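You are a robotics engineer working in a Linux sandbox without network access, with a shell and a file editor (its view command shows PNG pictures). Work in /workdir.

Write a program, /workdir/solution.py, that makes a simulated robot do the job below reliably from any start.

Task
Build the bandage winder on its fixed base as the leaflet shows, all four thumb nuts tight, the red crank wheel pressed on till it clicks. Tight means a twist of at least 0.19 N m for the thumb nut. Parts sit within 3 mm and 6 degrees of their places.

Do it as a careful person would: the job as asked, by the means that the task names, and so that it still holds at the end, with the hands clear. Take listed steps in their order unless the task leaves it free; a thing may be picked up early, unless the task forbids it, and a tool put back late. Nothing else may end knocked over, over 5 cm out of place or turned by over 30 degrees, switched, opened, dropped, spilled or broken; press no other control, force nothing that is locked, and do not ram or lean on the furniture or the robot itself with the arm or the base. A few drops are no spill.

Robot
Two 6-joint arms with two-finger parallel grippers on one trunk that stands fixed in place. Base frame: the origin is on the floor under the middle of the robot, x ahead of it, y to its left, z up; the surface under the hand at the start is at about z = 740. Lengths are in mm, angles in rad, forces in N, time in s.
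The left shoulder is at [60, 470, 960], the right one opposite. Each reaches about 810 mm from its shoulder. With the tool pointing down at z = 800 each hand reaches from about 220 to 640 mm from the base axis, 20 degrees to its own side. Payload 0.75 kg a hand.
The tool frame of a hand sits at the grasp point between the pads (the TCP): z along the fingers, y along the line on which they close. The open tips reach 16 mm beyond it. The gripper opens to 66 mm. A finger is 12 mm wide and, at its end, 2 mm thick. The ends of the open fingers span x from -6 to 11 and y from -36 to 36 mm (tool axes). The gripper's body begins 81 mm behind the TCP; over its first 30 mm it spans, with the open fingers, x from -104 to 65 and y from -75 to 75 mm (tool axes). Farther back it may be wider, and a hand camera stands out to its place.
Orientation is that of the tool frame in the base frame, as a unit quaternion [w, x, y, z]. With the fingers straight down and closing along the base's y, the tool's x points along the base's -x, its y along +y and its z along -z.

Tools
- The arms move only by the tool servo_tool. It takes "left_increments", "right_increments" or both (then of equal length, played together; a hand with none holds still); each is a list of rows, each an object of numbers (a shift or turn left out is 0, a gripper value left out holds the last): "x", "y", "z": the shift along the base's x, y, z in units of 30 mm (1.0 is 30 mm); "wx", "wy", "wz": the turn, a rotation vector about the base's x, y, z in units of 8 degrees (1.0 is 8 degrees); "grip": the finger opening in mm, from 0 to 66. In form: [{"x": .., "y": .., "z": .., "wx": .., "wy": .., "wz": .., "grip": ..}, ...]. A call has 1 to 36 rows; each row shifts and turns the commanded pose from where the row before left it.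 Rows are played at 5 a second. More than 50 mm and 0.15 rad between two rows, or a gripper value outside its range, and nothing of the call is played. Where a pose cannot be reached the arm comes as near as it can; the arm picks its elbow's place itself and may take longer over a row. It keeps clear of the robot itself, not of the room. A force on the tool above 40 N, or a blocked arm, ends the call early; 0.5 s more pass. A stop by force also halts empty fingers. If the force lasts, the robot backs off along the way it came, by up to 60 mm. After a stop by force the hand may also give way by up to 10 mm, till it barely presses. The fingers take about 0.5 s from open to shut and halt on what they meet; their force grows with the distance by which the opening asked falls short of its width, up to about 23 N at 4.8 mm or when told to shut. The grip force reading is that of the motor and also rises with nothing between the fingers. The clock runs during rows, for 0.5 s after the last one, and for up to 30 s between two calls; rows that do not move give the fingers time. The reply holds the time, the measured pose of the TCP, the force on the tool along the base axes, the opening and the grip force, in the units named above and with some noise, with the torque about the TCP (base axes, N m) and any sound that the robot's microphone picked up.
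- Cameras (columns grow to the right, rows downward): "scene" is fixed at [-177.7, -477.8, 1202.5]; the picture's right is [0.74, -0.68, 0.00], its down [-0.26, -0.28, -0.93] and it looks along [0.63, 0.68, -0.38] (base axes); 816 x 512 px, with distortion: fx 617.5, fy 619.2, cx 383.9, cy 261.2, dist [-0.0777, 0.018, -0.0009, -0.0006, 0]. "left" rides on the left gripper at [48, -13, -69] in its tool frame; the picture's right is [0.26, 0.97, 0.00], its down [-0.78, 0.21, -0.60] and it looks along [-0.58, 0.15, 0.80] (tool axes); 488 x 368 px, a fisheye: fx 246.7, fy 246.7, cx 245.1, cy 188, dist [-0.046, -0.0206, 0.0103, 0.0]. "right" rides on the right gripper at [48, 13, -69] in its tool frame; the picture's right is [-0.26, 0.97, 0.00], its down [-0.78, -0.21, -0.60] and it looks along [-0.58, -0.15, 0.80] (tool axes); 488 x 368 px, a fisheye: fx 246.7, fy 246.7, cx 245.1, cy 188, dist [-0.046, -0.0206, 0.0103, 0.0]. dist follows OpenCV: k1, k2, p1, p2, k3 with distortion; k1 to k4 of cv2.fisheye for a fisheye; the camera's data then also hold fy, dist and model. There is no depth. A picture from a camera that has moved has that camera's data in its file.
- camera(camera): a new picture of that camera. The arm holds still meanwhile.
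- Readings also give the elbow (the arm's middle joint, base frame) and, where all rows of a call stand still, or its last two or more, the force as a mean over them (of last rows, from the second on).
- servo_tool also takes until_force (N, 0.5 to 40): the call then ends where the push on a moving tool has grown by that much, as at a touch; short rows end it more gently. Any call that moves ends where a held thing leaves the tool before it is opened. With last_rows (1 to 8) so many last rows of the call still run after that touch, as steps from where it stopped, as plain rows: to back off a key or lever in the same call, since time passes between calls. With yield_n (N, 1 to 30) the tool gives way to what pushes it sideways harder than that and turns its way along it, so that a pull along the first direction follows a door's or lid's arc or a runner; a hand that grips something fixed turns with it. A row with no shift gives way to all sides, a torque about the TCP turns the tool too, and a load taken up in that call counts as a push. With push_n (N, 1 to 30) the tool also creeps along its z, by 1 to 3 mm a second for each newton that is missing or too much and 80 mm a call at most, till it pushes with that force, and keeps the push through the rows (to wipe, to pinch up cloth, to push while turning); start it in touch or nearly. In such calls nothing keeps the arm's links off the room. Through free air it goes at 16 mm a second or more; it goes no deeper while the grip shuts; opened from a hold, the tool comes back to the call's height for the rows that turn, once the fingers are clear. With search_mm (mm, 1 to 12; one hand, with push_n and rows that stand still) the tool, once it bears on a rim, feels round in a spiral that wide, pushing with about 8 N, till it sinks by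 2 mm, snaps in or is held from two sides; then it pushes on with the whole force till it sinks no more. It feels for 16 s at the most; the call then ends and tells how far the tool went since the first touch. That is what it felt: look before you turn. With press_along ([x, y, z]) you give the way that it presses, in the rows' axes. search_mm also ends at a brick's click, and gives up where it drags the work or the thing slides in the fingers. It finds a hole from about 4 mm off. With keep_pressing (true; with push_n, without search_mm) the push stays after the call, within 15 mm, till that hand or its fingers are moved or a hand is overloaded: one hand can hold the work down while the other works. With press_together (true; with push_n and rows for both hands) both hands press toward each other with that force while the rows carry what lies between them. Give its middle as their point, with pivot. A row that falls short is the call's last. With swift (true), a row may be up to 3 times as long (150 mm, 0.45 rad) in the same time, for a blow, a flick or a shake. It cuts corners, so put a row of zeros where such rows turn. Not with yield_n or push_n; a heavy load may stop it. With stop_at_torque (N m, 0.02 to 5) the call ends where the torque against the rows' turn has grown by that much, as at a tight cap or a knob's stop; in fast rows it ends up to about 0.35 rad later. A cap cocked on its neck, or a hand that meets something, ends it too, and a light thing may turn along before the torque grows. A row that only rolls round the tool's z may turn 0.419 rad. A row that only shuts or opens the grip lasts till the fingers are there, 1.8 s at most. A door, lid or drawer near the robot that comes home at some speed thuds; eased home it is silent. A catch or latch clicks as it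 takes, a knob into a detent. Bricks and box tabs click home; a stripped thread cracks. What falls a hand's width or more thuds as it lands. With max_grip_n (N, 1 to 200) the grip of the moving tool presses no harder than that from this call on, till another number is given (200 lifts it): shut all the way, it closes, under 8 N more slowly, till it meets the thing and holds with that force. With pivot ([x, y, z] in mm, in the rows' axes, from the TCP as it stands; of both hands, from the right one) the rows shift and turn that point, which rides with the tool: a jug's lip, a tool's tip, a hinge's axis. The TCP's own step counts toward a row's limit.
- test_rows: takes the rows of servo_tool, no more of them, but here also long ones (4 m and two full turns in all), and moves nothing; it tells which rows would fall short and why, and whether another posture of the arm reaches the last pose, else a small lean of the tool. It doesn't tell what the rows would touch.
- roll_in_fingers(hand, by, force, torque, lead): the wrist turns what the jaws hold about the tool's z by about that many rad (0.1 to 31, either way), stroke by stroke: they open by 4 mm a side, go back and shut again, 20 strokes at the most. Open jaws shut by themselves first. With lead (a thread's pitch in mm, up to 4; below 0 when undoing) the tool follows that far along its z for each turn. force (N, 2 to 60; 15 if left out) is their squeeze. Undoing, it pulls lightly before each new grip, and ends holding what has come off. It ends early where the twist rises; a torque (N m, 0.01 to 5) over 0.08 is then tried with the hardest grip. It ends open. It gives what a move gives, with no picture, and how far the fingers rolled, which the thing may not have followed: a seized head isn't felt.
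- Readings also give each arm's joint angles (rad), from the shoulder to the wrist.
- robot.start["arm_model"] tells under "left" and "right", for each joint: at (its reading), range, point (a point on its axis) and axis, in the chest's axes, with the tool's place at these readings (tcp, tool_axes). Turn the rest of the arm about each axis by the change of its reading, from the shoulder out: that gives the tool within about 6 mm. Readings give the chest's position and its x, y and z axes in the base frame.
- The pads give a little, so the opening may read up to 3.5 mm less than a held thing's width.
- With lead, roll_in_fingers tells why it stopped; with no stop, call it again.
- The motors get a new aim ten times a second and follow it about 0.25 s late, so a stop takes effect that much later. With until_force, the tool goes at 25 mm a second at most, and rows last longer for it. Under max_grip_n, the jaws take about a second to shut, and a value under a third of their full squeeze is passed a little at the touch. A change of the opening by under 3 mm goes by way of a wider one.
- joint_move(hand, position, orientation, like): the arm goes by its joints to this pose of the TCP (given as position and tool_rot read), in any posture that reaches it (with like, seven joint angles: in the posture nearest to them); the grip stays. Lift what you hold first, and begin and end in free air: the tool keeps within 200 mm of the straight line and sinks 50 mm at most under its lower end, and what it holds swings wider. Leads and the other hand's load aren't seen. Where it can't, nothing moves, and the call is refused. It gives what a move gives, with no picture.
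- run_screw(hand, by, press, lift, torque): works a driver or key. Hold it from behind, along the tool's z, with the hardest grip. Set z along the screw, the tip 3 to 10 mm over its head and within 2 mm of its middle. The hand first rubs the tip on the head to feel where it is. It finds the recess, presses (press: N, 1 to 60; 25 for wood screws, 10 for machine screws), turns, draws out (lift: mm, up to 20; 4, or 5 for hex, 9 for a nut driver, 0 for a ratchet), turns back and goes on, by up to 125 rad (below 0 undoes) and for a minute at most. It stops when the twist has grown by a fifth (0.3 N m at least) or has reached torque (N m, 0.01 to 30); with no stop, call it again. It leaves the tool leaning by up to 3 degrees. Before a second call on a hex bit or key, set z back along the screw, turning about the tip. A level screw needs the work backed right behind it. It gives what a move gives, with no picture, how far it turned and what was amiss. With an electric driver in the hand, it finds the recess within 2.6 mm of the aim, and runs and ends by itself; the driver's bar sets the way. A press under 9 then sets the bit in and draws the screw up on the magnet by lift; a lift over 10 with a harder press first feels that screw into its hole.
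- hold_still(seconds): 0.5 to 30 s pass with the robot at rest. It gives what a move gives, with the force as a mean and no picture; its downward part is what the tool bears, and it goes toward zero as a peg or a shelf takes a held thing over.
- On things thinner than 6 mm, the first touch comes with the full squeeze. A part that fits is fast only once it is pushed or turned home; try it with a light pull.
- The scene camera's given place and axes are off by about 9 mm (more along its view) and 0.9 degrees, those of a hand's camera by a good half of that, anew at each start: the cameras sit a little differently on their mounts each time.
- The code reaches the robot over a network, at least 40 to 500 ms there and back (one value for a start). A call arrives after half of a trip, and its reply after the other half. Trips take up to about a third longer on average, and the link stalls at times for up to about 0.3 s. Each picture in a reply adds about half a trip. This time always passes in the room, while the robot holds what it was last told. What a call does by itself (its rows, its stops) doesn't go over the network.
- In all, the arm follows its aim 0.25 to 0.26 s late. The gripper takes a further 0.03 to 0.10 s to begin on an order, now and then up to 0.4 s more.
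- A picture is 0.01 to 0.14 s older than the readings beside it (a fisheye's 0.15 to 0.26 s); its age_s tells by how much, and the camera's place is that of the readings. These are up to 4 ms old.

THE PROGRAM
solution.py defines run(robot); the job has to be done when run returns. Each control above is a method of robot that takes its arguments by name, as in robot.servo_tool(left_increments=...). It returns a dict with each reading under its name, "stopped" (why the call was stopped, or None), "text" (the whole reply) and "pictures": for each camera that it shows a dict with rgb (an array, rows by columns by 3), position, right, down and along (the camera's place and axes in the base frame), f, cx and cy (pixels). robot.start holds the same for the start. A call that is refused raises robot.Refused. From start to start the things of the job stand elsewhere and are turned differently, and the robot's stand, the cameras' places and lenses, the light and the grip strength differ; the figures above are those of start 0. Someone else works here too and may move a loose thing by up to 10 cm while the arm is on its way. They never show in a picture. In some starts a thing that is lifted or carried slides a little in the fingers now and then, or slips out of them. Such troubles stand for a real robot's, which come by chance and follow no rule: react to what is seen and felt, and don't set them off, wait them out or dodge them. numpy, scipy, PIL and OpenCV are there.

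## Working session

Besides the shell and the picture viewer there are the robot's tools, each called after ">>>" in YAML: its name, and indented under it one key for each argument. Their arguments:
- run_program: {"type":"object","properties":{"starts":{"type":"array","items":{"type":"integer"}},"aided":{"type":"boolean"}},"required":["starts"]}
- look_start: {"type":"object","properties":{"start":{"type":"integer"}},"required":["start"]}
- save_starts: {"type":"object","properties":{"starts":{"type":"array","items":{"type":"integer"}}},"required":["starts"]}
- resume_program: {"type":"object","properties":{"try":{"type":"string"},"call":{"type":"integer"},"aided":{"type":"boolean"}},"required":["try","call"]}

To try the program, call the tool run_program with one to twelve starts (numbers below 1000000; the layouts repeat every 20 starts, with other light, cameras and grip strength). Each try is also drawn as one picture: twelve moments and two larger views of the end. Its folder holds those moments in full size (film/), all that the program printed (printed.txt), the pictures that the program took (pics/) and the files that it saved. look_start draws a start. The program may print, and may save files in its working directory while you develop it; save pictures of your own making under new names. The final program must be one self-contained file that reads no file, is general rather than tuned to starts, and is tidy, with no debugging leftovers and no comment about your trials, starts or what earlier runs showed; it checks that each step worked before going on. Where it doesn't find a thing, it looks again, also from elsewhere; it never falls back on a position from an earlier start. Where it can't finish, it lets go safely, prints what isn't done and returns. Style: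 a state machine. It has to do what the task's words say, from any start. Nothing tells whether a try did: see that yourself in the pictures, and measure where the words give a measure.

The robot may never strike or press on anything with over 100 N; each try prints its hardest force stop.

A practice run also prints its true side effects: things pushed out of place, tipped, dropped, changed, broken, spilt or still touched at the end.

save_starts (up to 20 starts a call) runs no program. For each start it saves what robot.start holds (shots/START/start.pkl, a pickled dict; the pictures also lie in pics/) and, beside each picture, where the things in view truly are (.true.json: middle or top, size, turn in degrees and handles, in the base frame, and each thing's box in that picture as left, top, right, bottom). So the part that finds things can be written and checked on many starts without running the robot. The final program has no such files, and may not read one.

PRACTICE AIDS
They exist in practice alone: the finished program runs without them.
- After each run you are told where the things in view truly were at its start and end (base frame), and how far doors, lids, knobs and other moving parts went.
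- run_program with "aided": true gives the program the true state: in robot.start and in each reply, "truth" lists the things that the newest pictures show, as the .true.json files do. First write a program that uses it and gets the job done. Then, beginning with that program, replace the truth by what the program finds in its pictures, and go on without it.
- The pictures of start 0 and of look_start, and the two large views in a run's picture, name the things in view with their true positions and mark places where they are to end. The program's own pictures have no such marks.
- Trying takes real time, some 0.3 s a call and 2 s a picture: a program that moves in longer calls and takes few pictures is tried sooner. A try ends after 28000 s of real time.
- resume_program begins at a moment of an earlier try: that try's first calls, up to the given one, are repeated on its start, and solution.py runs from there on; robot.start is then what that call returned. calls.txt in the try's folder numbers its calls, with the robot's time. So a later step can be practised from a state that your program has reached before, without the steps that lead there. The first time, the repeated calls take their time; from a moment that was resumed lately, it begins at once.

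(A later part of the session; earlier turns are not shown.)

```bash
cd /workdir && cat src/e_world.py
```

```text
# ---------------------------------------------------------------------------------------------
# The things on the table: finding them and keeping track of them
# ---------------------------------------------------------------------------------------------
KIT = dict(plate=1, rack=1, cheek=2, roller=3, bearing=2, spindle=1, bar=2, nut=4, wheel=1)
# How a thing is found: its material, the heights at which that shows, the height of its origin,
# and the turns at which its footprint is tried.
Sign = namedtuple("Sign", "kind material heights level yaws")
SIGNS = (Sign("plate", "brown", (17,), PLATE_HEIGHT, range(0, 90, 6)),
         Sign("roller", "cream", (22,), RACK_AXIS["roller"], range(0, 180, 5)),
         Sign("roller", "cream", (9,), 7, range(0, 180, 5)),
         Sign("cheek", "blue", (12, 32, 52), 0, range(0, 180, 5)),
         Sign("bar", "wood", (2, 10), 0, range(0, 180, 5)),
         Sign("wheel", "red", (3, 16), 0, (0,)),
         Sign("bearing", "brass", (2, 7, 15), 0, (0,)),
         Sign("nut", "black", (3, 13), 0, (0,)))
# Turns that leave the footprint much the same, so that only a closer look tells them apart.
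TURNS = dict(plate=(0, 90, 180, 270), rack=(0,), cheek=(0, 180), roller=(0,), bearing=range(0, 180, 30),
             spindle=(0, 180), bar=(0,), nut=(0,), wheel=range(0, 360, 20))
LEAST_SHARE = dict(plate=0.65, rack=0.2, cheek=0.66, roller=0.45, bearing=0.35, spindle=0.3, bar=0.55, nut=0.55, wheel=0.42)
CELL = 2.0
AREA_X, AREA_Y = np.arange(180, 860, CELL), np.arange(-560, 660, CELL)


def cells(points):
    """Row and column of points in a map of the table."""
    return (np.clip(np.rint((points[..., 1] - AREA_Y[0]) / CELL), 0, len(AREA_Y) - 1).astype(int),
            np.clip(np.rint((points[..., 0] - AREA_X[0]) / CELL), 0, len(AREA_X) - 1).astype(int))


def fill(image, points, value):
    """Fills the convex hull of points (column, row)."""
    cv2.fillConvexPoly(image, cv2.convexHull(np.rint(points * 8).astype(np.int32)), value, shift=3)


@functools.cache
def stencil(sign, yaw):
    """A filter that answers 1 to the footprint of a thing with nothing of its colour around it."""
    model = MODELS[sign.kind]
    half = int(model.radius / CELL) + 8
    inner = np.zeros((2 * half + 1,) * 2, np.uint8)
    for solid in model.solids:
        if solid.material == MATERIAL[sign.material]:
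            fill(inner, apply(turn("z", yaw), solid.points)[:, :2] / CELL + half, 1)
    ring = cv2.dilate(inner, disc(6)) - cv2.dilate(inner, disc(2))
    return (inner / inner.sum() - ring / ring.sum()).astype(np.float32)


class Part(Frame):
    """state is "unseen", "loose", "held" or "mounted"."""

    def __init__(self, belief, kind):
        super().__init__(belief, MODELS[kind])
        self.kind, self.state = kind, "unseen"
        self.unturned = None        # its pose in a skewed hand, in case the fingers have not lined it up

    def lay(self, T, sigma):
        self.put(None, T, sigma, shift(*T[:3, 3]))
        self.state = "loose"

    def nudge(self, sigma):
        """It may have been moved by about that much."""
        self.belief.P[self.slots, self.slots] += np.diag((sigma / np.maximum(self.sigma, 1e-9)) ** 2)

    def put_down(self, sigma):
        self.lay(flat(*self.T[:2, 3], TABLE - self.model.underside, heading(self.T)), sigma)

    def hold(self, arm, T, slide=1.0):
        self.put(arm.hand, T, sigmas((2 * slide, 0.4, 2 * slide), (1.0, 3 * slide, 1.0)), shift(*PAD))
        self.state, arm.load = "held", self

    def mount(self, plate, T):
        self.put(plate, T, sigmas(1.5, 2))
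        self.state = "mounted"


class Plan:
    """A picture laid flat on the table, to search for footprints in."""

    REACH = 340

    def __init__(self, picture):
        self.picture, self.levels = picture, {}
        x, y = picture.T[:2, 3]
        self.xs, self.ys = AREA_X[np.abs(AREA_X - x) < self.REACH], AREA_Y[np.abs(AREA_Y - y) < self.REACH]

    def read(self, image, height):
        if height not in self.levels:
            x, y = np.meshgrid(self.xs, self.ys)
            points = np.c_[x.ravel(), y.ravel(), np.full(x.size, TABLE + height)]
            self.levels[height] = self.picture.pixels(points).reshape(*x.shape, 2)
        return self.picture.read(image.astype(np.float32), self.levels[height])

    def candidates(self, sign, free):
        """The likeliest poses of a thing among the free pixels, best first."""
        likeness = ramp(self.picture.like(sign.material), 0.3, 0.7) * free
        shown = np.min([self.read(likeness, height) for height in sign.heights], axis=0)
        area, found = np.sum(stencil(sign, 0) > 0), []
        _, labels = cv2.connectedComponents(cv2.dilate((shown > 0.5).astype(np.uint8), disc(4)))
        for label, (rows, columns) in enumerate(find_objects(labels), 1):
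            patch = shown[rows, columns] * (labels[rows, columns] == label)
            for _ in range(3):
                if patch.sum() < 0.3 * area:
                    break
                scores = np.array([cv2.filter2D(patch, -1, stencil(sign, yaw), borderType=cv2.BORDER_CONSTANT)
                                   for yaw in sign.yaws])
                turned, row, column = best = np.unravel_index(scores.argmax(), scores.shape)
                if scores[best] < 0.3:
                    break
                T = flat(self.xs[columns][column], self.ys[rows][row], TABLE + sign.level, sign.yaws[turned])
                found.append((scores[best], T))
                taken = np.zeros(patch.shape, np.uint8)
                fill(taken, (apply(T, MODELS[sign.kind].points)[:, :2] - (self.xs[columns][0], self.ys[rows][0])) / CELL, 1)
                patch = patch * (cv2.dilate(taken, disc(3)) == 0)
        return [T for _, T in sorted(found, key=lambda item: -item[0])]


class World:
    def __init__(self, robot):
        self.belief = Belief()
        self.arms = self.left, self.right = [Arm(robot, self.belief, side) for side in ("left", "right")]
        self.parts = [Part(self.belief, kind) for kind, count in KIT.items() for _ in range(count)]
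        self.plate, self.rack = self.parts[:2]
        self.trial, self.decoys = Frame(self.belief), []
        self.strangers = np.zeros((len(AREA_Y), len(AREA_X)), np.float32)

    def of(self, kind, state):
        return [part for part in self.parts if part.kind == kind and part.state == state]

    def known(self):
        return [part for part in self.parts if part.state != "unseen"]

    def hiding(self, arm):
        other = self.left if arm is self.right else self.right
        return self.known() + arm.fingers + other.fingers + [other.body]

    def look(self, arm, search=True):
        """Takes a picture, and learns from it where the hand and the things are."""
        picture = arm.snap()
        if self.plate.state != "unseen" and Outline(picture, self.plate, arm.fingers).doubt() > 7:
            self.anchor(arm, picture)
        fit = self.track(arm, picture)
        if search:
            self.search(arm, picture)
        return fit

    def anchor(self, arm, picture):
        """Brings a hand that is badly known to terms with the plate."""
        free = picture.valid & ~picture.cover(arm.fingers, 2)
        for T in Plan(picture).candidates(SIGNS[0], free)[:1]:
            quarter = 90 * round((heading(self.plate.T) - heading(T)) / 90)
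            self.trial.model = self.plate.model
            self.trial.put(picture.camera, inv(picture.T) @ T @ turn("z", quarter), sigmas(10, 4))
            fit = Fit(picture, [self.trial], arm.fingers, 20)
            share, seen = fit.share(self.trial), self.trial.local
            note("anchor", share)
            fit.undo()
            if share > 0.55:
                self.belief.align(self.plate, self.trial.put(picture.camera, seen))

    def track(self, arm, picture):
        """Fits all known things; those that are plainly not where they were become unseen."""
        bodies, hiding = self.known(), self.hiding(arm)
        if arm.load:
            self.refit_load(arm, picture)
        fit = Fit(picture, bodies, hiding)
        poor = [body for body in fit.outlines if fit.match(body) < 0.3]
        if poor:
            fit.undo()
            for body in poor:
                if body.state == "loose" and body is not self.plate and self.gone(picture, body, hiding):
                    body.state = "unseen"
            fit = Fit(picture, [body for body in bodies if body not in poor], self.hiding(arm))
        fit.keep()
        return fit

    def unsettle(self, part):
        """Taking a part may have nudged those around it."""
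        for other in self.known():
            if other.state == "loose" and other is not self.plate and norm(other.T[:2, 3] - part.T[:2, 3]) < part.model.radius + 50:
                other.nudge(on_table(2.5, 1.5))

    def find_mounted(self, arm, picture, part, places):
        """Takes the best fitting of several poses on the plate as that of a part, and tells how well it fits."""
        results = []
        for place in places:
            part.mount(self.plate, place)
            fit = Fit(picture, [part], self.hiding(arm))
            results.append((fit.match(part), place))
            fit.undo()
        part.mount(self.plate, max(results, key=lambda result: result[0])[1])
        fit = Fit(picture, [part], self.hiding(arm))
        fit.keep()
        return fit.match(part)

    def refit_load(self, arm, picture):
        """A held part may have slid or swung in the fingers since it was last seen."""
        part, before, results = arm.load, arm.load.local, []
        guesses = [(swing, slide, shift(*PAD) @ turn("y", swing) @ shift(*-PAD) @ before) for swing, slide
                   in ((0, 0.3), (0, 1), (3, 1), (-3, 1), (7, 1), (-7, 1), (12, 1.5), (-12, 1.5), (18, 2), (-18, 2), (0, 4))]
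        if part.unturned is not None:
            way = gap(shift(*-PAD) @ before, shift(*-PAD) @ part.unturned)[3:]
            guesses += [(0, 2, shift(*PAD) @ pose(rotation=rotation(way * share)) @ shift(*-PAD) @ before) for share in (0.25, 0.5, 0.75, 1)]
        for swing, slide, guess in guesses:
            part.hold(arm, guess, slide)
            fit = Fit(picture, [part], self.hiding(arm))
            results.append((0.75 * fit.match(part) + 0.25 * fit.share(part) - 0.003 * abs(swing), part.local))
            fit.undo()
            if results[-1][0] > 0.72:
                break
        share, found = max(results, key=lambda result: result[0])
        note("load", np.array([r[0] for r in results]), gap(before, found) / sigmas(1, 1))
        part.hold(arm, found if share > 0.3 else before, 0.3)

    @staticmethod
    def colour(picture, body, hiding):
        """The share of a body that is in view, and how much that looks as it should."""
        pixels = picture.pixels(apply(body.T, body.model.skin[::1 + len(body.model.skin) // 150]))
        _, owner, material, _ = picture.render([body] + [other for other in hiding if other is not body], pixels)
        shown = (owner == 0) & picture.inside(pixels)
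        if not shown.any():
            return 0.0, 0.0
        column, row = np.rint(pixels[shown]).astype(int).T
        return shown.sum() / max(np.sum(picture.render([body], pixels)[1] == 0), 1), picture.likeness[material[shown], row, column].mean()

    def gone(self, picture, body, hiding):
        shown, colour = self.colour(picture, body, hiding)
        return shown > 0.6 and colour < 0.4 and norm(body.T[:3, 3] - picture.T[:3, 3]) < 380

    def search(self, arm, picture):
        """Looks for the things that are unseen."""
        plan = Plan(picture)
        for sign in SIGNS:
            wanted = len(self.of(sign.kind, "unseen"))
            if wanted and (sign.kind == "plate" or self.plate.state != "unseen"):
                free = picture.valid & ~picture.cover(self.hiding(arm), 1)
                for T in plan.candidates(sign, free)[:wanted + 2]:
                    for part in self.of(sign.kind, "unseen")[:1]:
                        self.identify(arm, picture, part, [T], on_table(4, 4 if len(sign.yaws) > 1 else 12))
            if sign.kind == "roller":
                self.search_rack(arm, picture)

    def search_rack(self, arm, picture):
        """The rack shows little of itself and the spindle has no colour, so the rollers lead to both."""
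        def in_notch(rack, part):
            x, y, _ = apply(inv(rack), part.T[:3, 3])
            return np.abs(x - np.array(RACK_NOTCHES)).min() < 8 and abs(y) < 15

        racked = [part for part in self.of("roller", "loose") if part.T[2, 3] > TABLE + 15]
        if racked and (self.rack.state == "unseen" or not all(in_notch(self.rack.T, part) for part in racked)):
            places = [racked[-1].T @ shift(-x, 0, -RACK_AXIS["roller"]) for x in RACK_NOTCHES]
            counts = [sum(in_notch(T, part) for part in racked) for T in places]
            self.identify(arm, picture, self.rack, [T for T, count in zip(places, counts) if count == max(counts)], on_table(2, 1))
            for bar in self.of("bar", "loose"):
                bar.state = "unseen" if self.overlaps(bar) else "loose"
        for kind in RACK_AXIS if self.rack.state == "loose" else ():
            for part in self.of(kind, "unseen")[:1]:
                self.identify(arm, picture, part, [self.rack.T @ shift(x, 0, RACK_AXIS[kind]) for x in range(-100, 101, 40)], on_table(2.5, 1.5))

    def identify(self, arm, picture, part, places, sigma, strictness=1.0):
        """Takes the place and turn that fit best, if they fit well, as those of a thing."""
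        part.state = "unseen"
        hiding, results = self.hiding(arm), []
        places = [T for T in places if not any(kind == part.kind and norm(T[:2, 3] - spot) < 15 for kind, spot in self.decoys)]
        for T in [place @ turn("z", yaw) for place in places for yaw in TURNS[part.kind]]:
            part.lay(T, sigma)
            if not self.overlaps(part):
                results.append((self.colour(picture, part, hiding), T))
        least_shown = 0.25 if part is self.rack else 0.55
        poses = [T for (shown, _), T in sorted(results, key=lambda result: -result[0][1]) if shown > least_shown]
        results = []
        for T in poses[:2 if part.kind == "wheel" else 8]:
            part.lay(T, sigma)
            fit = Fit(picture, [part], hiding, 20 if part is self.plate else 10)
            shown, colour = self.colour(picture, part, hiding)
            results.append((fit.share(part, 0), shown, colour - self.halo(picture, part, hiding), part.T, inv(picture.T) @ part.T))
            fit.undo()
        share, shown, colour, T, seen = max(results, key=lambda result: result[0], default=(0, 0, 0, None, None))
        if results: note("identify", part.kind, [round(b[0], 2) for b in results], T[:2, 3].round(), round(shown, 2), round(colour, 2))
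        least_colour = 0.35 if part.kind in ("bearing", "rack") else 0.45
        if share > strictness * LEAST_SHARE[part.kind] and shown > least_shown and colour > strictness * least_colour:
            part.lay(T, on_table(40, 12))
            self.belief.align(part, self.trial.put(picture.camera, seen))
            Fit(picture, [part], hiding, 4).keep()
        else:
            part.state = "unseen"

    @staticmethod
    def halo(picture, part, hiding):
        """What it counts against a small part that its colour goes on around it."""
        if part.kind not in ("bearing", "nut"):
            return 0.0
        ring = picture.cover([part], 5) & ~picture.cover([part], 2) & ~picture.cover(hiding, 2) & picture.valid
        spill = picture.likeness[part.model.solids[0].material][ring].sum() / (ring.sum() + 1)
        return float(spill) * (10 if part.kind == "bearing" else 2)

    def overlaps(self, part):
        """Whether the middle of a thing lies within the bounds of another."""
        middle = apply(part.T, part.model.middle)
        for other in self.known():
            if other is not part and not (other is self.rack and part.kind in RACK_AXIS) and part is not self.rack:
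                point = apply(inv(other.T), middle)
                if np.all((point > other.model.points.min(axis=0) - 4) & (point < other.model.points.max(axis=0) + 4)):
                    return True
        return False

    def map_strangers(self, pictures):
        """Heights of the coloured things that are no parts of the kit."""
        x, y = np.meshgrid(AREA_X[::2], AREA_Y[::2])
        heights = np.array([10, 30, 50, 70, 90])
        votes = np.zeros((len(heights), *x.shape))
        for picture in pictures:
            rgb = picture.rgb + 0.03
            tint = np.log(rgb.max(axis=2) / rgb.min(axis=2))
            vote = np.where(tint > 0.25, 1.0 * ~picture.cover(self.known(), 5), -9.0 * (tint < 0.1) * (rgb[..., 1] > 0.6))
            for level, height in zip(votes, heights):
                pixels = picture.pixels(np.c_[x.ravel(), y.ravel(), np.full(x.size, TABLE + height)]).reshape(*x.shape, 2)
                level += picture.read((vote * picture.valid).astype(np.float32), pixels, cv2.INTER_NEAREST)
        solid = [cv2.morphologyEx((level > 1.5).astype(np.uint8), cv2.MORPH_OPEN, disc(1)) for level in votes]
        tops = np.max(solid * (heights + 15)[:, None, None], axis=0).astype(np.float32)
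        self.strangers = cv2.resize(tops, self.strangers.shape[::-1], interpolation=cv2.INTER_NEAREST)
```

```bash
cd /workdir && cat src/f_plan.py
```

```text
# ---------------------------------------------------------------------------------------------
# Choosing an arm, a grasp and, where one grasp will not do, a place to put a part down in between
# ---------------------------------------------------------------------------------------------
TILTS = (0, 10, 20, 27, 34, 40, 45, 49, -10, -20, -28, -35, -41, -46)
HALF_TURNS = turn("z", [0, 180])
ALL_TURNS = turn("z", range(0, 360, 10))
ROLLS = turn("y", [0, -12, 12, -24, 24])
ONCE = turn("z", [0])
# How a part is handled: its width between the fingers; the spots at which it is gripped, each with
# what speaks against seating it so; the hand's yaws; the turns that leave the part the same on the
# table and in its seat; and the points that go into the seat.
Handling = namedtuple("Handling", "width spots yaws lying seated feet")
HOLES, JOURNALS, MIDDLE = [(a * STUD_PLACE, 0, 0) for a in BOTH], [(0, a * STUD_PLACE, 0) for a in BOTH], [(0, 0, 0)]
HANDLING = dict(
    cheek=Handling(15.8, [(-12, 0, 44, 0), (15, 0, 44, 0.3), (-36, 0, 44, 1.5), (-64, 0, 44, 9), (64, 0, 44, 9)],
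                   (0, 180), ONCE, ONCE, HOLES),
    roller=Handling(13.8, [(0, 0, 1, 0), (0, -20, 1, 0.3), (0, 20, 1, 0.3)], (90, 270), ROLLS,
                    np.vstack([half @ ROLLS for half in HALF_TURNS]), JOURNALS),
    bearing=Handling(22.8, [(0, 0, 10, 0), (-7, 0, 13, 0.8), (7, 0, 13, 0.8)], (0, 180), ONCE, HALF_TURNS,
                     [(a * 11, 0, 0) for a in BOTH]),
    spindle=Handling(14.6, [(0, -5, 1, 0), (0, -25, 1, 0.3), (0, 15, 1, 0.3)], (90, 270), ROLLS, ROLLS, JOURNALS),
    bar=Handling(15.8, [(0, 0, 9.5, 0)] + [(a * x, 0, 9.5, cost) for x, cost in ((20, 0.3), (42, 2), (66, 9)) for a in BOTH],
                 (0, 180), ONCE, HALF_TURNS, HOLES),
    nut=Handling(24.6, [(0, 0, 11, 0)], (0,), ALL_TURNS, ALL_TURNS, MIDDLE),
    wheel=Handling(51.8, [(0, 0, 11, 0)], (0,), ALL_TURNS, ALL_TURNS, MIDDLE))
PICK_GAP, RELEASE_GAP = 14.0, 8.0       # by so much the fingers open wider than the part
# goal is the hand's pose to take a part with, and grasp the same in the part's axes once the fingers
# have lined it up; direct tells whether the part goes straight to its seat.
Route = namedtuple("Route", "cost arm goal opening grasp direct skewed")


@functools.cache
def grasps(kind):
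    """Poses of the hand in the axes of a part, and what speaks against taking it and seating it so."""
    handling, poses, costs = HANDLING[kind], [], []
    for (*spot, cost), yaw, tilt in itertools.product(handling.spots, handling.yaws, TILTS):
        poses.append(flat(*spot, yaw) @ turn("y", -tilt) @ DOWN @ shift(*-PAD))
        costs.append((tilt / 40) ** 2 + np.array([0.1 * cost, cost]))
    return np.array(poses), *np.transpose(costs)


def backed(T, distance):
    """Poses of the hand, drawn back halfway between straight up and its own axis."""
    way = (0, 0, 1) - T[..., :3, 2]
    T = T.copy()
    T[..., :3, 3] += distance * way / np.linalg.norm(way, axis=-1, keepdims=True)
    return T


def skew(T, lean, yaw):
    """Poses of the hand, leaned toward a finger and turned about the upright, both about the pads."""
    about = spin("z", np.arctan2(-T[..., 0, 1], T[..., 1, 1]))
    about[..., :3, 3] = T[..., :3, :3] @ PAD + T[..., :3, 3]
    return about @ shift(z=0.1 * abs(lean)) @ turn("z", yaw) @ turn("x", lean) @ inv(about) @ T


class Room:
    """The heights of all that stands on the table, but for one part."""

    MARGINS = (2, 4, 6, 9, 14, 24)

    def __init__(self, world, without):
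        tops = np.zeros_like(world.strangers)
        for part in world.known():
            own = np.zeros_like(tops)
            for solid in sorted(part.model.solids, key=lambda solid: apply(part.T, solid.points)[:, 2].max()):
                points = apply(part.T, solid.points)
                fill(own, (points[:, :2] - (AREA_X[0], AREA_Y[0])) / CELL, points[:, 2].max() - TABLE)
            if part.state == "loose":
                world.strangers[cv2.dilate(own, disc(6)) > 0] = 0
            if part is not without:
                tops = np.maximum(tops, own)
        self.tops, self.strangers = (np.dstack([cv2.dilate(heights, disc(int(margin / CELL) - 1)) for margin in self.MARGINS])
                                     for heights in (tops, world.strangers))

    def clearance(self, points, maps):
        """By how much points clear the things in maps, up to the widest margin."""
        (rows, columns), heights = cells(points), points[..., 2] - TABLE
        widest, clearance = maps[rows, columns, -1], np.full(heights.shape, float(self.MARGINS[-1]))
        near = (widest > 0) & (heights - widest < self.MARGINS[-1])
        tops = maps[rows[near], columns[near]]
        clearance[near] = np.minimum(self.MARGINS, np.where(tops > 0, heights[near, None] - tops, np.inf)).max(axis=1)
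        return clearance

    def crowding(self, poses, points):
        """What speaks against a hand at each of the poses."""
        points, body = apply(poses, points), points[:, 2] < -20
        parts, strangers = self.clearance(points, self.tops), self.clearance(points, self.strangers).min(axis=1)
        parts[:, body] = np.minimum(parts[:, body], points[:, body, 2] - TABLE) - 3
        parts = parts.min(axis=1)
        return np.where(parts > 0.5, 3 / np.maximum(parts, 0.5), np.inf) + 6 * ramp(strangers, 24, 0) ** 2


class Planner:
    """Plans for one part that is to go to a seat, into which it sinks by depth."""

    DETOUR = 2.5

    def __init__(self, world, part, seat, depth):
        self.world, self.part, self.seat, self.depth, self.room = world, part, seat, depth, Room(world, part)
        self.handling = HANDLING[part.kind]
        self.grasps, self.oddness, unfitness = grasps(part.kind)
        self.onward = {arm: self.seating(arm, self.grasps).min(axis=1) + unfitness for arm in world.arms}

    def costs(self, arm, poses, opening, way=(0, 0, 30), crowded=True):
        """What speaks against hand poses at which a part is gripped or let go; way is where the part comes from."""
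        flats = poses.reshape(-1, 4, 4)
        costs = arm.strain(flats) + 5 * flats[:, 2, 1] ** 2
        chosen = np.flatnonzero(np.isfinite(costs))
        flats, points = flats[chosen], arm.points(opening)
        costs[chosen] += 0.3 * np.maximum(arm.strain(shift(*way) @ flats), arm.strain(backed(flats, 50)))
        if crowded and len(chosen):
            costs[chosen] += np.maximum(*[self.room.crowding(backed(flats, back), points) for back in (0, 30)])
        return costs.reshape(poses.shape[:-2])

    def taking(self, T, grasps):
        """Hand poses (grasps x turns) that take the part from T."""
        return (T @ self.handling.lying)[..., None, :, :, :] @ grasps[:, None]

    def seating(self, arm, grasps):
        """What speaks against the hand poses (grasps x turns) that put the part into its seat."""
        poses = self.seat @ self.handling.seated @ grasps[:, None]
        costs = self.costs(arm, poses, self.handling.width + RELEASE_GAP, self.seat[:3, 2] * (self.depth + 10))
        if self.part.kind == "nut":
            costs = costs + 20 / np.maximum(np.sum(costs < 6, axis=1, keepdims=True), 0.5)
        return costs

    def stroke(self, arm, grasp):
        """The first and last yaw of the longest clockwise turn that this grasp can give a nut on its stud."""
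        yaws = np.arange(360, -360, -5)
        free = self.costs(arm, self.seat @ turn("z", yaws) @ grasp, self.handling.width + PICK_GAP) < 6
        runs = [list(run) for is_free, run in itertools.groupby(range(len(yaws)), free.__getitem__) if is_free]
        if not runs:
            raise Trouble("the hand cannot turn the nut")
        return yaws[max(runs, key=len)][[0, -1]]

    def routes(self, lean=0, yaw=0):
        skewed = bool(lean or yaw)
        poses = skew(self.taking(self.part.T, self.grasps), lean, yaw)
        opening = (self.handling.width + 14 * abs(np.sin(yaw * DEG))) / np.cos(yaw * DEG) + PICK_GAP
        detour = self.DETOUR + min(costs.min() for costs in self.onward.values()) + (lean / 20) ** 2 + (yaw / 25) ** 2
        for arm in self.world.arms:
            costs = self.costs(arm, poses, min(opening, OPEN))
            for k, (turned, cost) in enumerate(zip(costs.argmin(axis=1), costs.min(axis=1))):
                taken = arm, poses[k, turned], min(opening, OPEN), self.grasps[k]
                if not skewed:
                    yield Route(cost + self.onward[arm][k], *taken, True, skewed)
                if self.part.kind not in RACK_AXIS:
                    yield Route(cost + self.oddness[k] + detour, *taken, False, skewed)

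    def route(self, skewed):
        """The best route with a hand that is square to the part, or with one that is skewed."""
        yaws = (0, -15, 15, -30, 30, -45, 45) if len(self.handling.lying) == 1 else (0,)
        skews = itertools.product((0, -10, 10, -20, 20, -28, 28), yaws) if skewed else [(0, 0)]
        routes = sorted((route for angles in skews for route in self.routes(*angles)), key=lambda route: route.cost)
        for route in routes[:8]:
            if not np.isfinite(route.cost) or route.direct or np.isfinite(self.stopover(route.arm, route.grasp)[0]):
                return route
        return next(route for route in routes if route.direct)

    def stopover(self, arm, grasp):
        """A free place on the table that this grasp reaches and a better one takes the part on from."""
        yaws = range(0, 360, 30) if len(self.handling.lying) < len(ALL_TURNS) else [0]
        places = np.array([flat(x, y, TABLE - self.part.model.underside, yaw)
                           for x in range(290, 600, 30) for y in range(-280, 420, 30) for yaw in yaws])
        outline = apply(places, self.part.model.skin[::3]) * (1, 1, 0) + (0, 0, TABLE)
        room = np.minimum(self.room.clearance(outline, self.room.tops), self.room.clearance(outline, self.room.strangers)).min(axis=1)
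        free = (room >= 9) & (outline[..., 0].min(axis=1) > 255)
        places, tightness = places[free], 1.5 * ramp(room[free], 24, 9)
        useful = [(other, np.argsort(costs)[:6]) for other, costs in self.onward.items()]

        def totals(places, crowded):
            opening = self.handling.width + PICK_GAP
            here = self.costs(arm, places[:, None] @ self.handling.lying @ grasp, opening, crowded=crowded)
            on = [(self.costs(other, self.taking(places[:, None], self.grasps[best]), opening, crowded=crowded).min(axis=2)
                   + self.onward[other][best]).min(axis=1) for other, best in useful]
            return here + np.min(on, axis=0)[:, None]

        likely = np.argsort(totals(places, False).min(axis=1) + tightness + np.arange(len(places)) * 0.013 % 0.1)[:30]
        costs = totals(places[likely], True) + tightness[likely, None]
        place, turned = np.unravel_index(costs.argmin(), costs.shape)
        return costs[place, turned], places[likely[place]] @ self.handling.lying[turned]


def vantage(arms, point, yaw):
    """An arm and a pose of its hand that has a point in view, if it can be from about that side."""
    yaws, tilts = (grid.ravel() for grid in np.meshgrid(np.arange(0, 360, 15), (-30, -15, 0, 15, 30)))
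    poses = shift(*point) @ turn("z", yaws) @ turn("y", -tilts) @ DOWN @ shift(20, 0, -190)
    costs = np.array([arm.strain(poses) - np.cos((yaws - yaw) * DEG) + (tilts / 30) ** 2 for arm in arms])
    side, best = np.unravel_index(costs.argmin(), costs.shape)
    return arms[side], poses[best]


def best_route(planners):
    """The best route for any of several like parts, and its planner.  A skewed hand is the last resort."""
    for skewed in (False, True):
        route, planner = min(((planner.route(skewed), planner) for planner in planners), key=lambda plan: plan[0].cost)
        if route.cost < 5 + Planner.DETOUR + min(costs.min() for costs in planner.onward.values()):
            break
    return route, planner
```

```bash
cd /workdir && cat src/g_job.py
```

```text
# ---------------------------------------------------------------------------------------------
# The job
# ---------------------------------------------------------------------------------------------
def view(x, y, z, yaw=0.0, tilt=0.0):
    return flat(x, y, z, yaw) @ turn("y", -tilt) @ DOWN


VIEWS = ([("left", view(*spec)) for spec in ((300, 90, 1010, -10), (410, 170, 1030, -15), (540, 340, 1000, 0),
                                             (420, 370, 1040, 0), (290, 380, 1050, 5))]
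         + [("right", view(*spec)) for spec in ((300, -20, 1010, 20), (430, -110, 1020, 20), (530, -230, 1000, 10),
                                                (420, -280, 1040, 0), (290, -260, 1050, 0))])
PARKED = dict(left=view(250, 430, 1000), right=view(250, -430, 1000))

# seat is the part's pose on the plate, and depth is how far it sinks into it along the seat's z.
Step = namedtuple("Step", "name kind seat depth")
SIDES = (("left", STUD_PLACE), ("right", -STUD_PLACE))
NUT_LEVEL = CHEEK_HEIGHT + BAR_HEIGHT
PITCH = 1.0
MOST_FAILURES = 9       # in one step
STEPS = (
    [Step(f"{side} cheek", "cheek", shift(y=y), STUD_HEIGHT) for side, y in SIDES]
    + [Step(f"roller {i + 1}", "roller", shift(x, 0, floor + 3.85), CHEEK_HEIGHT - floor) for i, (x, floor) in enumerate(ROLLER_SLOTS)]
    + [Step(f"{side} bearing", "bearing", shift(NOTCH_X, y, NOTCH_FLOOR), CHEEK_HEIGHT - NOTCH_FLOOR) for side, y in SIDES]
    + [Step("spindle", "spindle", shift(NOTCH_X, 0, SPINDLE_HEIGHT), 11.0)]
    + [Step(f"{side} clamp bar", "bar", shift(0, y, CHEEK_HEIGHT), STUD_HEIGHT - CHEEK_HEIGHT) for side, y in SIDES]
    + [Step(f"{end} {side} nut", "nut", shift(x, y, NUT_LEVEL), STUD_HEIGHT - NUT_LEVEL)
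       for end, x in (("far", STUD_PLACE), ("near", -STUD_PLACE)) for side, y in SIDES[::-1]]
    + [Step("crank wheel", "wheel", shift(NOTCH_X, SPINDLE_STOP, SPINDLE_HEIGHT) @ turn("x", 90), SPINDLE_STOP - SPINDLE_TIP)])


class Job:
    """Each state is a method that returns the name of the next one."""

    def __init__(self, robot):
        self.world = World(robot)
        self.todo, self.failures = list(STEPS), 0
        self.arm = self.part = self.planner = self.route = self.place = self.grasp = None
        self.tight = False
        self.parked = set()

    # Helpers -----------------------------------------------------------------------------------
    @property
    def step(self):
        return self.todo[0]

    @property
    def handling(self):
        return HANDLING[self.step.kind]

    def use(self, arm):
        """Takes the other arm out of the way."""
        for other in self.world.arms:
            if other is not arm and other not in self.parked:
                other.travel(PARKED[other.side])
                self.parked.add(other)
        self.parked.discard(arm)
        self.arm = arm

    def look_from(self, arm, T):
        self.use(arm)
        arm.travel(T)
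        return self.world.look(arm)

    def holding(self, height, offset=np.eye(4)):
        """The hand's pose that has the held part at a height over its seat."""
        return self.world.plate.T @ self.place @ shift(z=height) @ offset @ inv(self.part.local)

    def feet(self):
        """How far the part's feet are from their places, in the seat's axes."""
        return apply(inv(self.world.plate.T @ self.place) @ self.part.T, self.handling.feet) - self.handling.feet

    def look_at_load(self):
        fit = self.world.look(self.arm, search=False)
        note("  look", fit.match(self.part), fit.match(self.world.plate), self.arm.width, self.feet().ravel() if self.place is not None else "")
        if (fit.match(self.part) < 0.2 and self.place is not None) or self.arm.width < self.handling.width - 5:
            raise Trouble(f"the {self.part.kind} is not in the fingers as it should be")

    def hover(self, height):
        """Moves the part over its seat, and again while friction leaves it off to a side."""
        for _ in range(3):
            self.arm.move(self.holding(height), 8)
            note("  hover", self.feet().ravel())
            if np.abs(self.feet()[:, :2]).max() < 0.9:
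                break

    def rub(self, height, radius, yaw):
        """Rubs the held part in widening circles, so that it finds its way in."""
        rows = np.arange(1, 33)
        sizes = np.minimum(rows / 26, (33 - rows) / 5)
        offsets = [flat(radius * size * np.cos(row * np.pi / 4), radius * size * np.sin(row * np.pi / 4), 0,
                        yaw * size * np.sin(row * 0.4 * np.pi)) for row, size in zip(rows, sizes)]
        joints = self.arm.joints(self.holding(height, np.array(offsets + offsets[-1:] * 2)))
        if self.step.kind == "wheel":
            self.arm.push(joints)
        else:
            self.arm.send(joints + self.arm.BAND * (0, 1, 0, 0, 0, 0))
        note("  rubbed", self.feet().ravel())

    def round_stud(self, height, start, end, pace=8.0):
        """Joint angles that take the hand round a nut's stud from one yaw to another, by pace degrees a row."""
        rows = np.arange(int(abs(end - start) / pace) + 3)
        speeds = np.minimum(1 + np.minimum(rows, rows[::-1]), 3)
        yaws = start + (end - start) * np.cumsum(speeds) / speeds.sum()
        return self.arm.joints(self.world.plate.T @ self.step.seat @ shift(z=height) @ turn("z", yaws) @ self.grasp)

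    def twist(self, height, first, last):
        """Turns a nut in short steps; tells the yaw reached and whether the fingers slid over it.

        They ride up its corners, and so open a little, only under more twist than a tight nut needs.
        """
        arm, narrowest = self.arm, self.arm.width
        yaws = np.linspace(first, last, int((first - last) / 12.5) + 2)
        for start, end in zip(yaws, yaws[1:]):
            arm.push(self.round_stud(height, start, end)[-3::2], 1)
            note("    step", first - end, arm.width, arm.torque)
            if arm.width > narrowest + 0.7:
                return end, True
            narrowest = min(narrowest, arm.width)
        return last, False

    def approach(self, grasp):
        """Brings the open fingers round a part that is on the plate."""
        arm, part = self.arm, self.part
        arm.travel(backed(part.T @ grasp, 35), grip=self.handling.width + PICK_GAP)
        self.world.look(arm, search=False)
        arm.move(backed(part.T @ grasp, 7), 8)
        arm.push(arm.line(part.T @ grasp, 4))

    def let_go(self):
        self.arm.grip(self.handling.width + RELEASE_GAP)
        self.arm.load = None

    # States: finding things --------------------------------------------------------------------
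    def survey(self):
        """Looks over the table.  The plate has to be found before other things can be placed."""
        world, views, pictures = self.world, list(VIEWS), []
        for count, (side, T) in enumerate(views):
            picture = self.look_from(getattr(world, side), T).picture
            if world.plate.state != "unseen":
                picture.camera = SimpleNamespace(T=picture.T)
                pictures.append(picture)
            elif count < len(VIEWS):
                views.insert(max(len(views) - 5, count + 2), (side, shift(30, 0, 10) @ T))
        if world.plate.state == "unseen":
            raise Trouble("the base was not found")
        world.map_strangers(pictures)
        note("unseen", [p.kind for p in world.parts if p.state == "unseen"], world.plate.T[:2, 3])
        return "choose"

    def search(self):
        """Looks for a missing part from other places, first where such a part was last seen."""
        world, kind = self.world, self.step.kind
        last = min(world.of(kind, "unseen"), key=lambda part: norm(part.T[:2, 3] - self.arm.T[:2, 3])).T[:3, 3]
        views = [(getattr(world, side), shift(20, 25 - 50 * (self.failures % 2), -45) @ T) for side, T in VIEWS]
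        views.sort(key=lambda view: norm(view[1][:2, 3] + (40, 0) - last[:2]))
        for arm, T in [vantage(world.arms, last, 90 * self.failures + yaw) for yaw in (0, 180) if last.any()] + views:
            self.look_from(arm, T)
            if world.of(kind, "loose"):
                return "choose"
        world.decoys.clear()
        raise Trouble(f"no {kind} was found")

    # States: taking a part ---------------------------------------------------------------------
    def choose(self):
        if not self.todo:
            return "finish"
        world, step = self.world, self.step
        planners = [Planner(world, part, world.plate.T @ step.seat, step.depth) for part in world.of(step.kind, "loose")]
        if not planners:
            return "search"
        self.route, self.planner = best_route(planners)
        note("route", step.name, self.route.cost, self.route.arm.side, self.route.direct, self.route.skewed, self.route.goal[:3, 3], self.route.goal[:3, 2])
        if not np.isfinite(self.route.cost):
            raise Trouble(f"no grasp reaches a {step.kind}")
        self.part, self.place, self.tight = self.planner.part, None, False
        self.use(self.route.arm)
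        self.arm.clicked = False
        return "pick"

    def pick(self):
        world, arm, part, goal = self.world, self.arm, self.part, self.route.goal
        width, planned = self.handling.width, part.T
        arm.travel(backed(goal, 70), grip=self.route.opening)
        picture = world.look(arm, search=False).picture
        before = part.T
        world.identify(arm, picture, part, [before], on_table(3, 6), 0.72)
        if part.state != "loose":
            world.decoys.append((part.kind, before[:2, 3]))
        world.search(arm, picture)
        change = gap(planned, part.T)
        note("  seen", part.state, change / sigmas(1, 1))
        symmetric = len(self.handling.lying) == len(ALL_TURNS)
        if part.state != "loose" or norm(change[:3]) > 12 or (norm(change[3:]) > 15 * DEG and not symmetric):
            raise Trouble(f"the {part.kind} is not where it was")
        relative = inv(part.T) @ shift(*change[:3]) @ goal if symmetric else inv(planned) @ goal
        arm.move(backed(part.T @ relative, 24), 15)
        fit = world.look(arm, search=False)
        note("  near", fit.match(part), gap(arm.T, backed(part.T @ relative, 24)) / sigmas(1, 1))
        if part.state != "loose" or fit.match(part) < 0.3:
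            raise Trouble(f"the {part.kind} is not where it was")
        arm.move(backed(part.T @ relative, 7), 8)
        arm.push(arm.line(part.T @ relative, 4))
        note("  at", gap(arm.T, part.T @ relative) / sigmas(1, 1))
        arm.grip(0)
        note("  width", arm.width, arm.reply[arm.side + "_grip_force"])
        if not width - 4.5 < arm.width < (self.route.opening - 1 if self.route.skewed else width + 1.5):
            raise Trouble(f"the fingers missed the {part.kind}")
        slip = inv(shift(*PAD)) @ inv(arm.T) @ part.T @ relative @ shift(*PAD)
        slip = shift(*PAD) @ twist(gap(np.eye(4), slip) * (1, 0, 1, 0, 1, 0)) @ shift(*-PAD)
        part.hold(arm, slip @ inv(relative if part.kind == "wheel" else self.route.grasp))
        part.unturned = slip @ inv(relative) if self.route.skewed and len(self.handling.lying) == 1 else None
        world.unsettle(part)
        arm.move(shift(z=30) @ arm.T, 8)
        return "carry" if self.route.direct else "stop_over"

    def stop_over(self):
        """Puts the part down where a better grasp can take it."""
        arm, part = self.arm, self.part
        self.place, self.failures = None, self.failures + 1
        cost, place = self.planner.stopover(arm, inv(part.local))
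        note("stopover", cost, place[:3, 3], heading(place))
        arm.travel(shift(z=25) @ place @ inv(part.local))
        self.look_at_load()
        arm.move(shift(z=7) @ place @ inv(part.local), 8)
        arm.push(arm.line(shift(z=-1.5) @ place @ inv(part.local), 4))
        note("  down", gap(part.T, place) / sigmas(1, 1))
        self.let_go()
        part.put_down(on_table(2, 2))
        arm.move(backed(arm.T, 50))
        self.world.look(arm)
        return "choose"

    # States: putting a part in -----------------------------------------------------------------
    def carry(self):
        arm, step = self.arm, self.step
        costs = self.planner.seating(arm, inv(self.part.local)[None])[0]
        note("  seating", costs.min())
        self.place = step.seat @ self.handling.seated[costs.argmin()]
        if step.kind == "nut":
            self.place = step.seat @ turn("z", self.planner.stroke(arm, inv(self.part.local))[0])
        arm.travel(self.holding(max(step.depth + 24, STUD_HEIGHT + 20 - step.seat[2, 3])))
        self.look_at_load()
        return "insert"

    def insert(self):
        """Brings the part onto its seat and feels for the way in."""
        arm, depth, kind = self.arm, self.step.depth, self.step.kind
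        lead_in, radius, yaw = dict(nut=(1.3, 2.5, 0), wheel=(2.5, 4, 0)).get(kind, (2.5, 4, 2))

        def entered():
            return self.feet()[:, 2].max() < depth - lead_in

        for _ in range(4):
            arm.move(self.holding(depth + 11), 8)
            self.look_at_load()
            self.hover(depth + 5)
            arm.push(arm.line(self.holding(depth - 6), 3))
            note("  down", self.feet().ravel(), arm.force)
            for rubbed in range(3):
                if rubbed or not entered():
                    self.rub(depth - 6, radius, yaw)
                self.look_at_load()
                if entered():
                    return dict(nut="start_nut", wheel="press_wheel").get(kind, "push_home")
            arm.push(arm.line(shift(*12 * self.planner.seat[:3, 2]) @ arm.T, 5))
        raise Trouble(f"the {self.step.name} does not go in")

    def push_home(self):
        """Pushes in short stages, so that a part that binds is not forced but wiggled."""
        arm, overshoots = self.arm, [5, 5, 8, 8, 11]
        while overshoots:
            aim = max(self.feet()[:, 2].mean() - 18, -3)
            arm.push(arm.line(self.holding(aim), 6))
            note("  home", self.feet().ravel(), arm.force)
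            height = self.feet()[:, 2].max()
            if height > max(aim + 7, 1.5):
                self.rub(max(height - 12, -overshoots[0]), 2, 1)
            elif aim > 0:
                continue
            overshoots.pop(0)
            self.look_at_load()
            if self.feet()[:, 2].max() < 5 and self.feet()[:, 2].mean() < 3.5:
                return "release"
        raise Trouble(f"the {self.step.name} does not go home")

    def start_nut(self):
        """Gives the nut its first turn, pressing it onto the thread."""
        self.grasp, start = inv(self.part.local), heading(self.place)
        first, last = self.planner.stroke(self.arm, self.grasp)
        start += 360 * round((first - start) / 360)
        note("  yaws", start, first, last)
        self.arm.push(self.round_stud(self.feet()[0, 2] - 4, start, last))
        self.place = self.step.seat @ turn("z", last)
        return "release"

    def run_down(self):
        """Turns the nut stroke by stroke, first briskly and then feeling for the end of its way."""
        world, arm, part, seat = self.world, self.arm, self.part, self.step.seat
        self.grasp = self.planner.grasps[self.planner.onward[arm].argmin()]
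        first, last = self.planner.stroke(arm, self.grasp)
        height, turned, unwatched, slips = self.feet()[0, 2], 0.0, 0.0, 0
        note("  tighten", first, last, self.grasp[:3, 2], height)
        part.mount(world.plate, seat @ shift(z=height))
        self.approach(turn("z", first) @ self.grasp)
        while turned < 360 * (self.step.depth / PITCH + 2):
            arm.grip(0)
            if abs(arm.width - self.handling.width + 1) > 3:
                raise Trouble(f"the fingers missed the {self.step.name}")
            if height - PITCH * (first - last) / 360 > 2.2 and not self.failures:
                arm.push(self.round_stud(height - 1, first, last), 1)
                yaw, slipped = last, False
            else:
                yaw, slipped = self.twist(height - 1, first, last)
            note("  stroke", first - yaw, slipped, height, arm.width, arm.force, arm.torque)
            slips = slips + 1 if slipped else 0
            if slips == 3:
                self.tight = True
                return "release"
            turned, unwatched = turned + first - yaw, unwatched + first - yaw
            height = max(height - PITCH * (first - yaw) / 360, 0.5)
            arm.follow(self.round_stud(height, yaw, first), 2, self.handling.width + PICK_GAP)
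            if unwatched > 300:
                part.mount(world.plate, seat @ shift(z=height))
                fit = world.look(arm, search=False)
                note("  nut", fit.match(part), self.feet().ravel(), height)
                height, unwatched = self.feet()[0, 2], 0.0
                if fit.match(part) < 0.3 or (turned > 900 and height > self.step.depth - 3.2):
                    raise Trouble(f"the {self.step.name} does not run on its thread")
                arm.move(world.plate.T @ seat @ shift(z=height) @ turn("z", first) @ self.grasp, 6)
        raise Trouble(f"the {self.step.name} does not come tight")

    def press_wheel(self):
        """Pushes the wheel on, a little harder each time, till it clicks."""
        arm = self.arm
        for height in (4, -2, -4.5, -7, -9.5, -12):
            if not arm.clicked:
                arm.push(arm.line(self.holding(height), 4))
                note("  pressed", self.feet().ravel(), arm.force, arm.clicked)
        if not arm.clicked:
            raise Trouble("the crank wheel does not click")
        arm.move(shift(*1.5 * self.planner.seat[:3, 2]) @ arm.T, 4)
        return "release"

    def release(self):
        arm, part = self.arm, self.part
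        self.grasp = inv(part.T) @ arm.T
        height = max(self.feet()[:, 2].mean(), 0) if part.kind in ("nut", "wheel") else 0
        self.let_go()
        part.mount(self.world.plate, self.place @ shift(z=height))
        arm.move(backed(arm.T, 50), 10)
        return "check"

    def check(self):
        """Looks whether the part is in its seat, short of it or not there at all, if need be from several sides."""
        world, arm, part, step = self.world, self.arm, self.part, self.step
        for yaw in (None, 0, 120, 240):
            fit = world.look(arm) if yaw is None else self.look_from(*vantage([arm], self.planner.seat[:3, 3], yaw))
            match = fit.match(part)
            if match < 0.4:
                places = [self.place @ shift(z=height) for height in np.arange(0, step.depth + 2, 3)]
                match = world.find_mounted(arm, fit.picture, part, places)
            note("  mounted", match, fit.match(world.plate), self.feet().ravel())
            if match > 0.3 and np.abs(self.feet()[:, :2]).max() < 2.8:
                break
        else:
            part.state, self.place = "unseen", None
            raise Trouble(f"the {step.name} is not in its place")
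        if part.kind == "nut" and not self.tight:
            return "run_down"
        if not arm.clicked if part.kind == "wheel" else self.feet()[:, 2].max() > 2.4:
            self.failures, self.tight = self.failures + 1, False
            return "run_down" if part.kind == "nut" else "regrip"
        self.todo.pop(0)
        self.failures, self.place = 0, None
        return "choose"

    def regrip(self):
        """Takes hold again of a part that stands short of its seat."""
        arm, part = self.arm, self.part
        self.approach(self.grasp)
        arm.grip(0)
        if abs(arm.width - self.handling.width + 1.5) > 3:
            raise Trouble(f"the fingers missed the {self.step.name}")
        part.hold(arm, inv(arm.T) @ part.T)
        return "press_wheel" if part.kind == "wheel" else "push_home"

    # States: trouble and the end ---------------------------------------------------------------
    def recover(self):
        """Finds out whether the hand still holds its part, and gets clear."""
        world, arm, part = self.world, self.arm, self.part
        at_seat = self.place is not None and np.abs(self.feet()[:, :2]).max() < 8
        height = self.feet()[:, 2].max() if at_seat else np.inf
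        if arm.load and arm.width > self.handling.width - 5:
            if part.kind in ("nut", "wheel") and height < self.step.depth - 1.5:
                return "release"
            arm.push(arm.line(self.holding(self.step.depth + 15) if height < self.step.depth + 10 else shift(z=20) @ arm.T, 6))
            return "stop_over"
        if arm.load and height < self.step.depth + 10:
            return "release"
        if arm.load:
            part.put_down(on_table(5, 5))
            part.state, arm.load, self.place = "unseen", None, None
        arm.grip(max(arm.width + 6, self.handling.width + RELEASE_GAP))
        arm.move(backed(arm.T, 40), 10)
        if self.place is not None:
            return "check"
        world.look(arm)
        return "choose"

    def finish(self):
        """Puts down what the hand may still hold, takes both hands clear and tells what is left to do."""
        for action in (self.free_hand, lambda: self.use(None)):
            try:
                action()
            except Trouble as trouble:
                print(f"While finishing: {trouble}.")
        print("Not done: " + ", ".join(step.name for step in self.todo) + "." if self.todo else "The winder is built.")

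    def free_hand(self):
        if self.arm.load:
            getattr(self, self.recover())()


def run(robot):
    job, state = Job(robot), "survey"
    while state:
        try:
            state = getattr(job, state)()
        except (Trouble, robot.Refused) as trouble:
            print(f"Trouble in {state}: {trouble}.")
            job.failures += 1
            state = "recover" if job.part else "survey"
        if state and job.failures > MOST_FAILURES:
            state = "finish"
```

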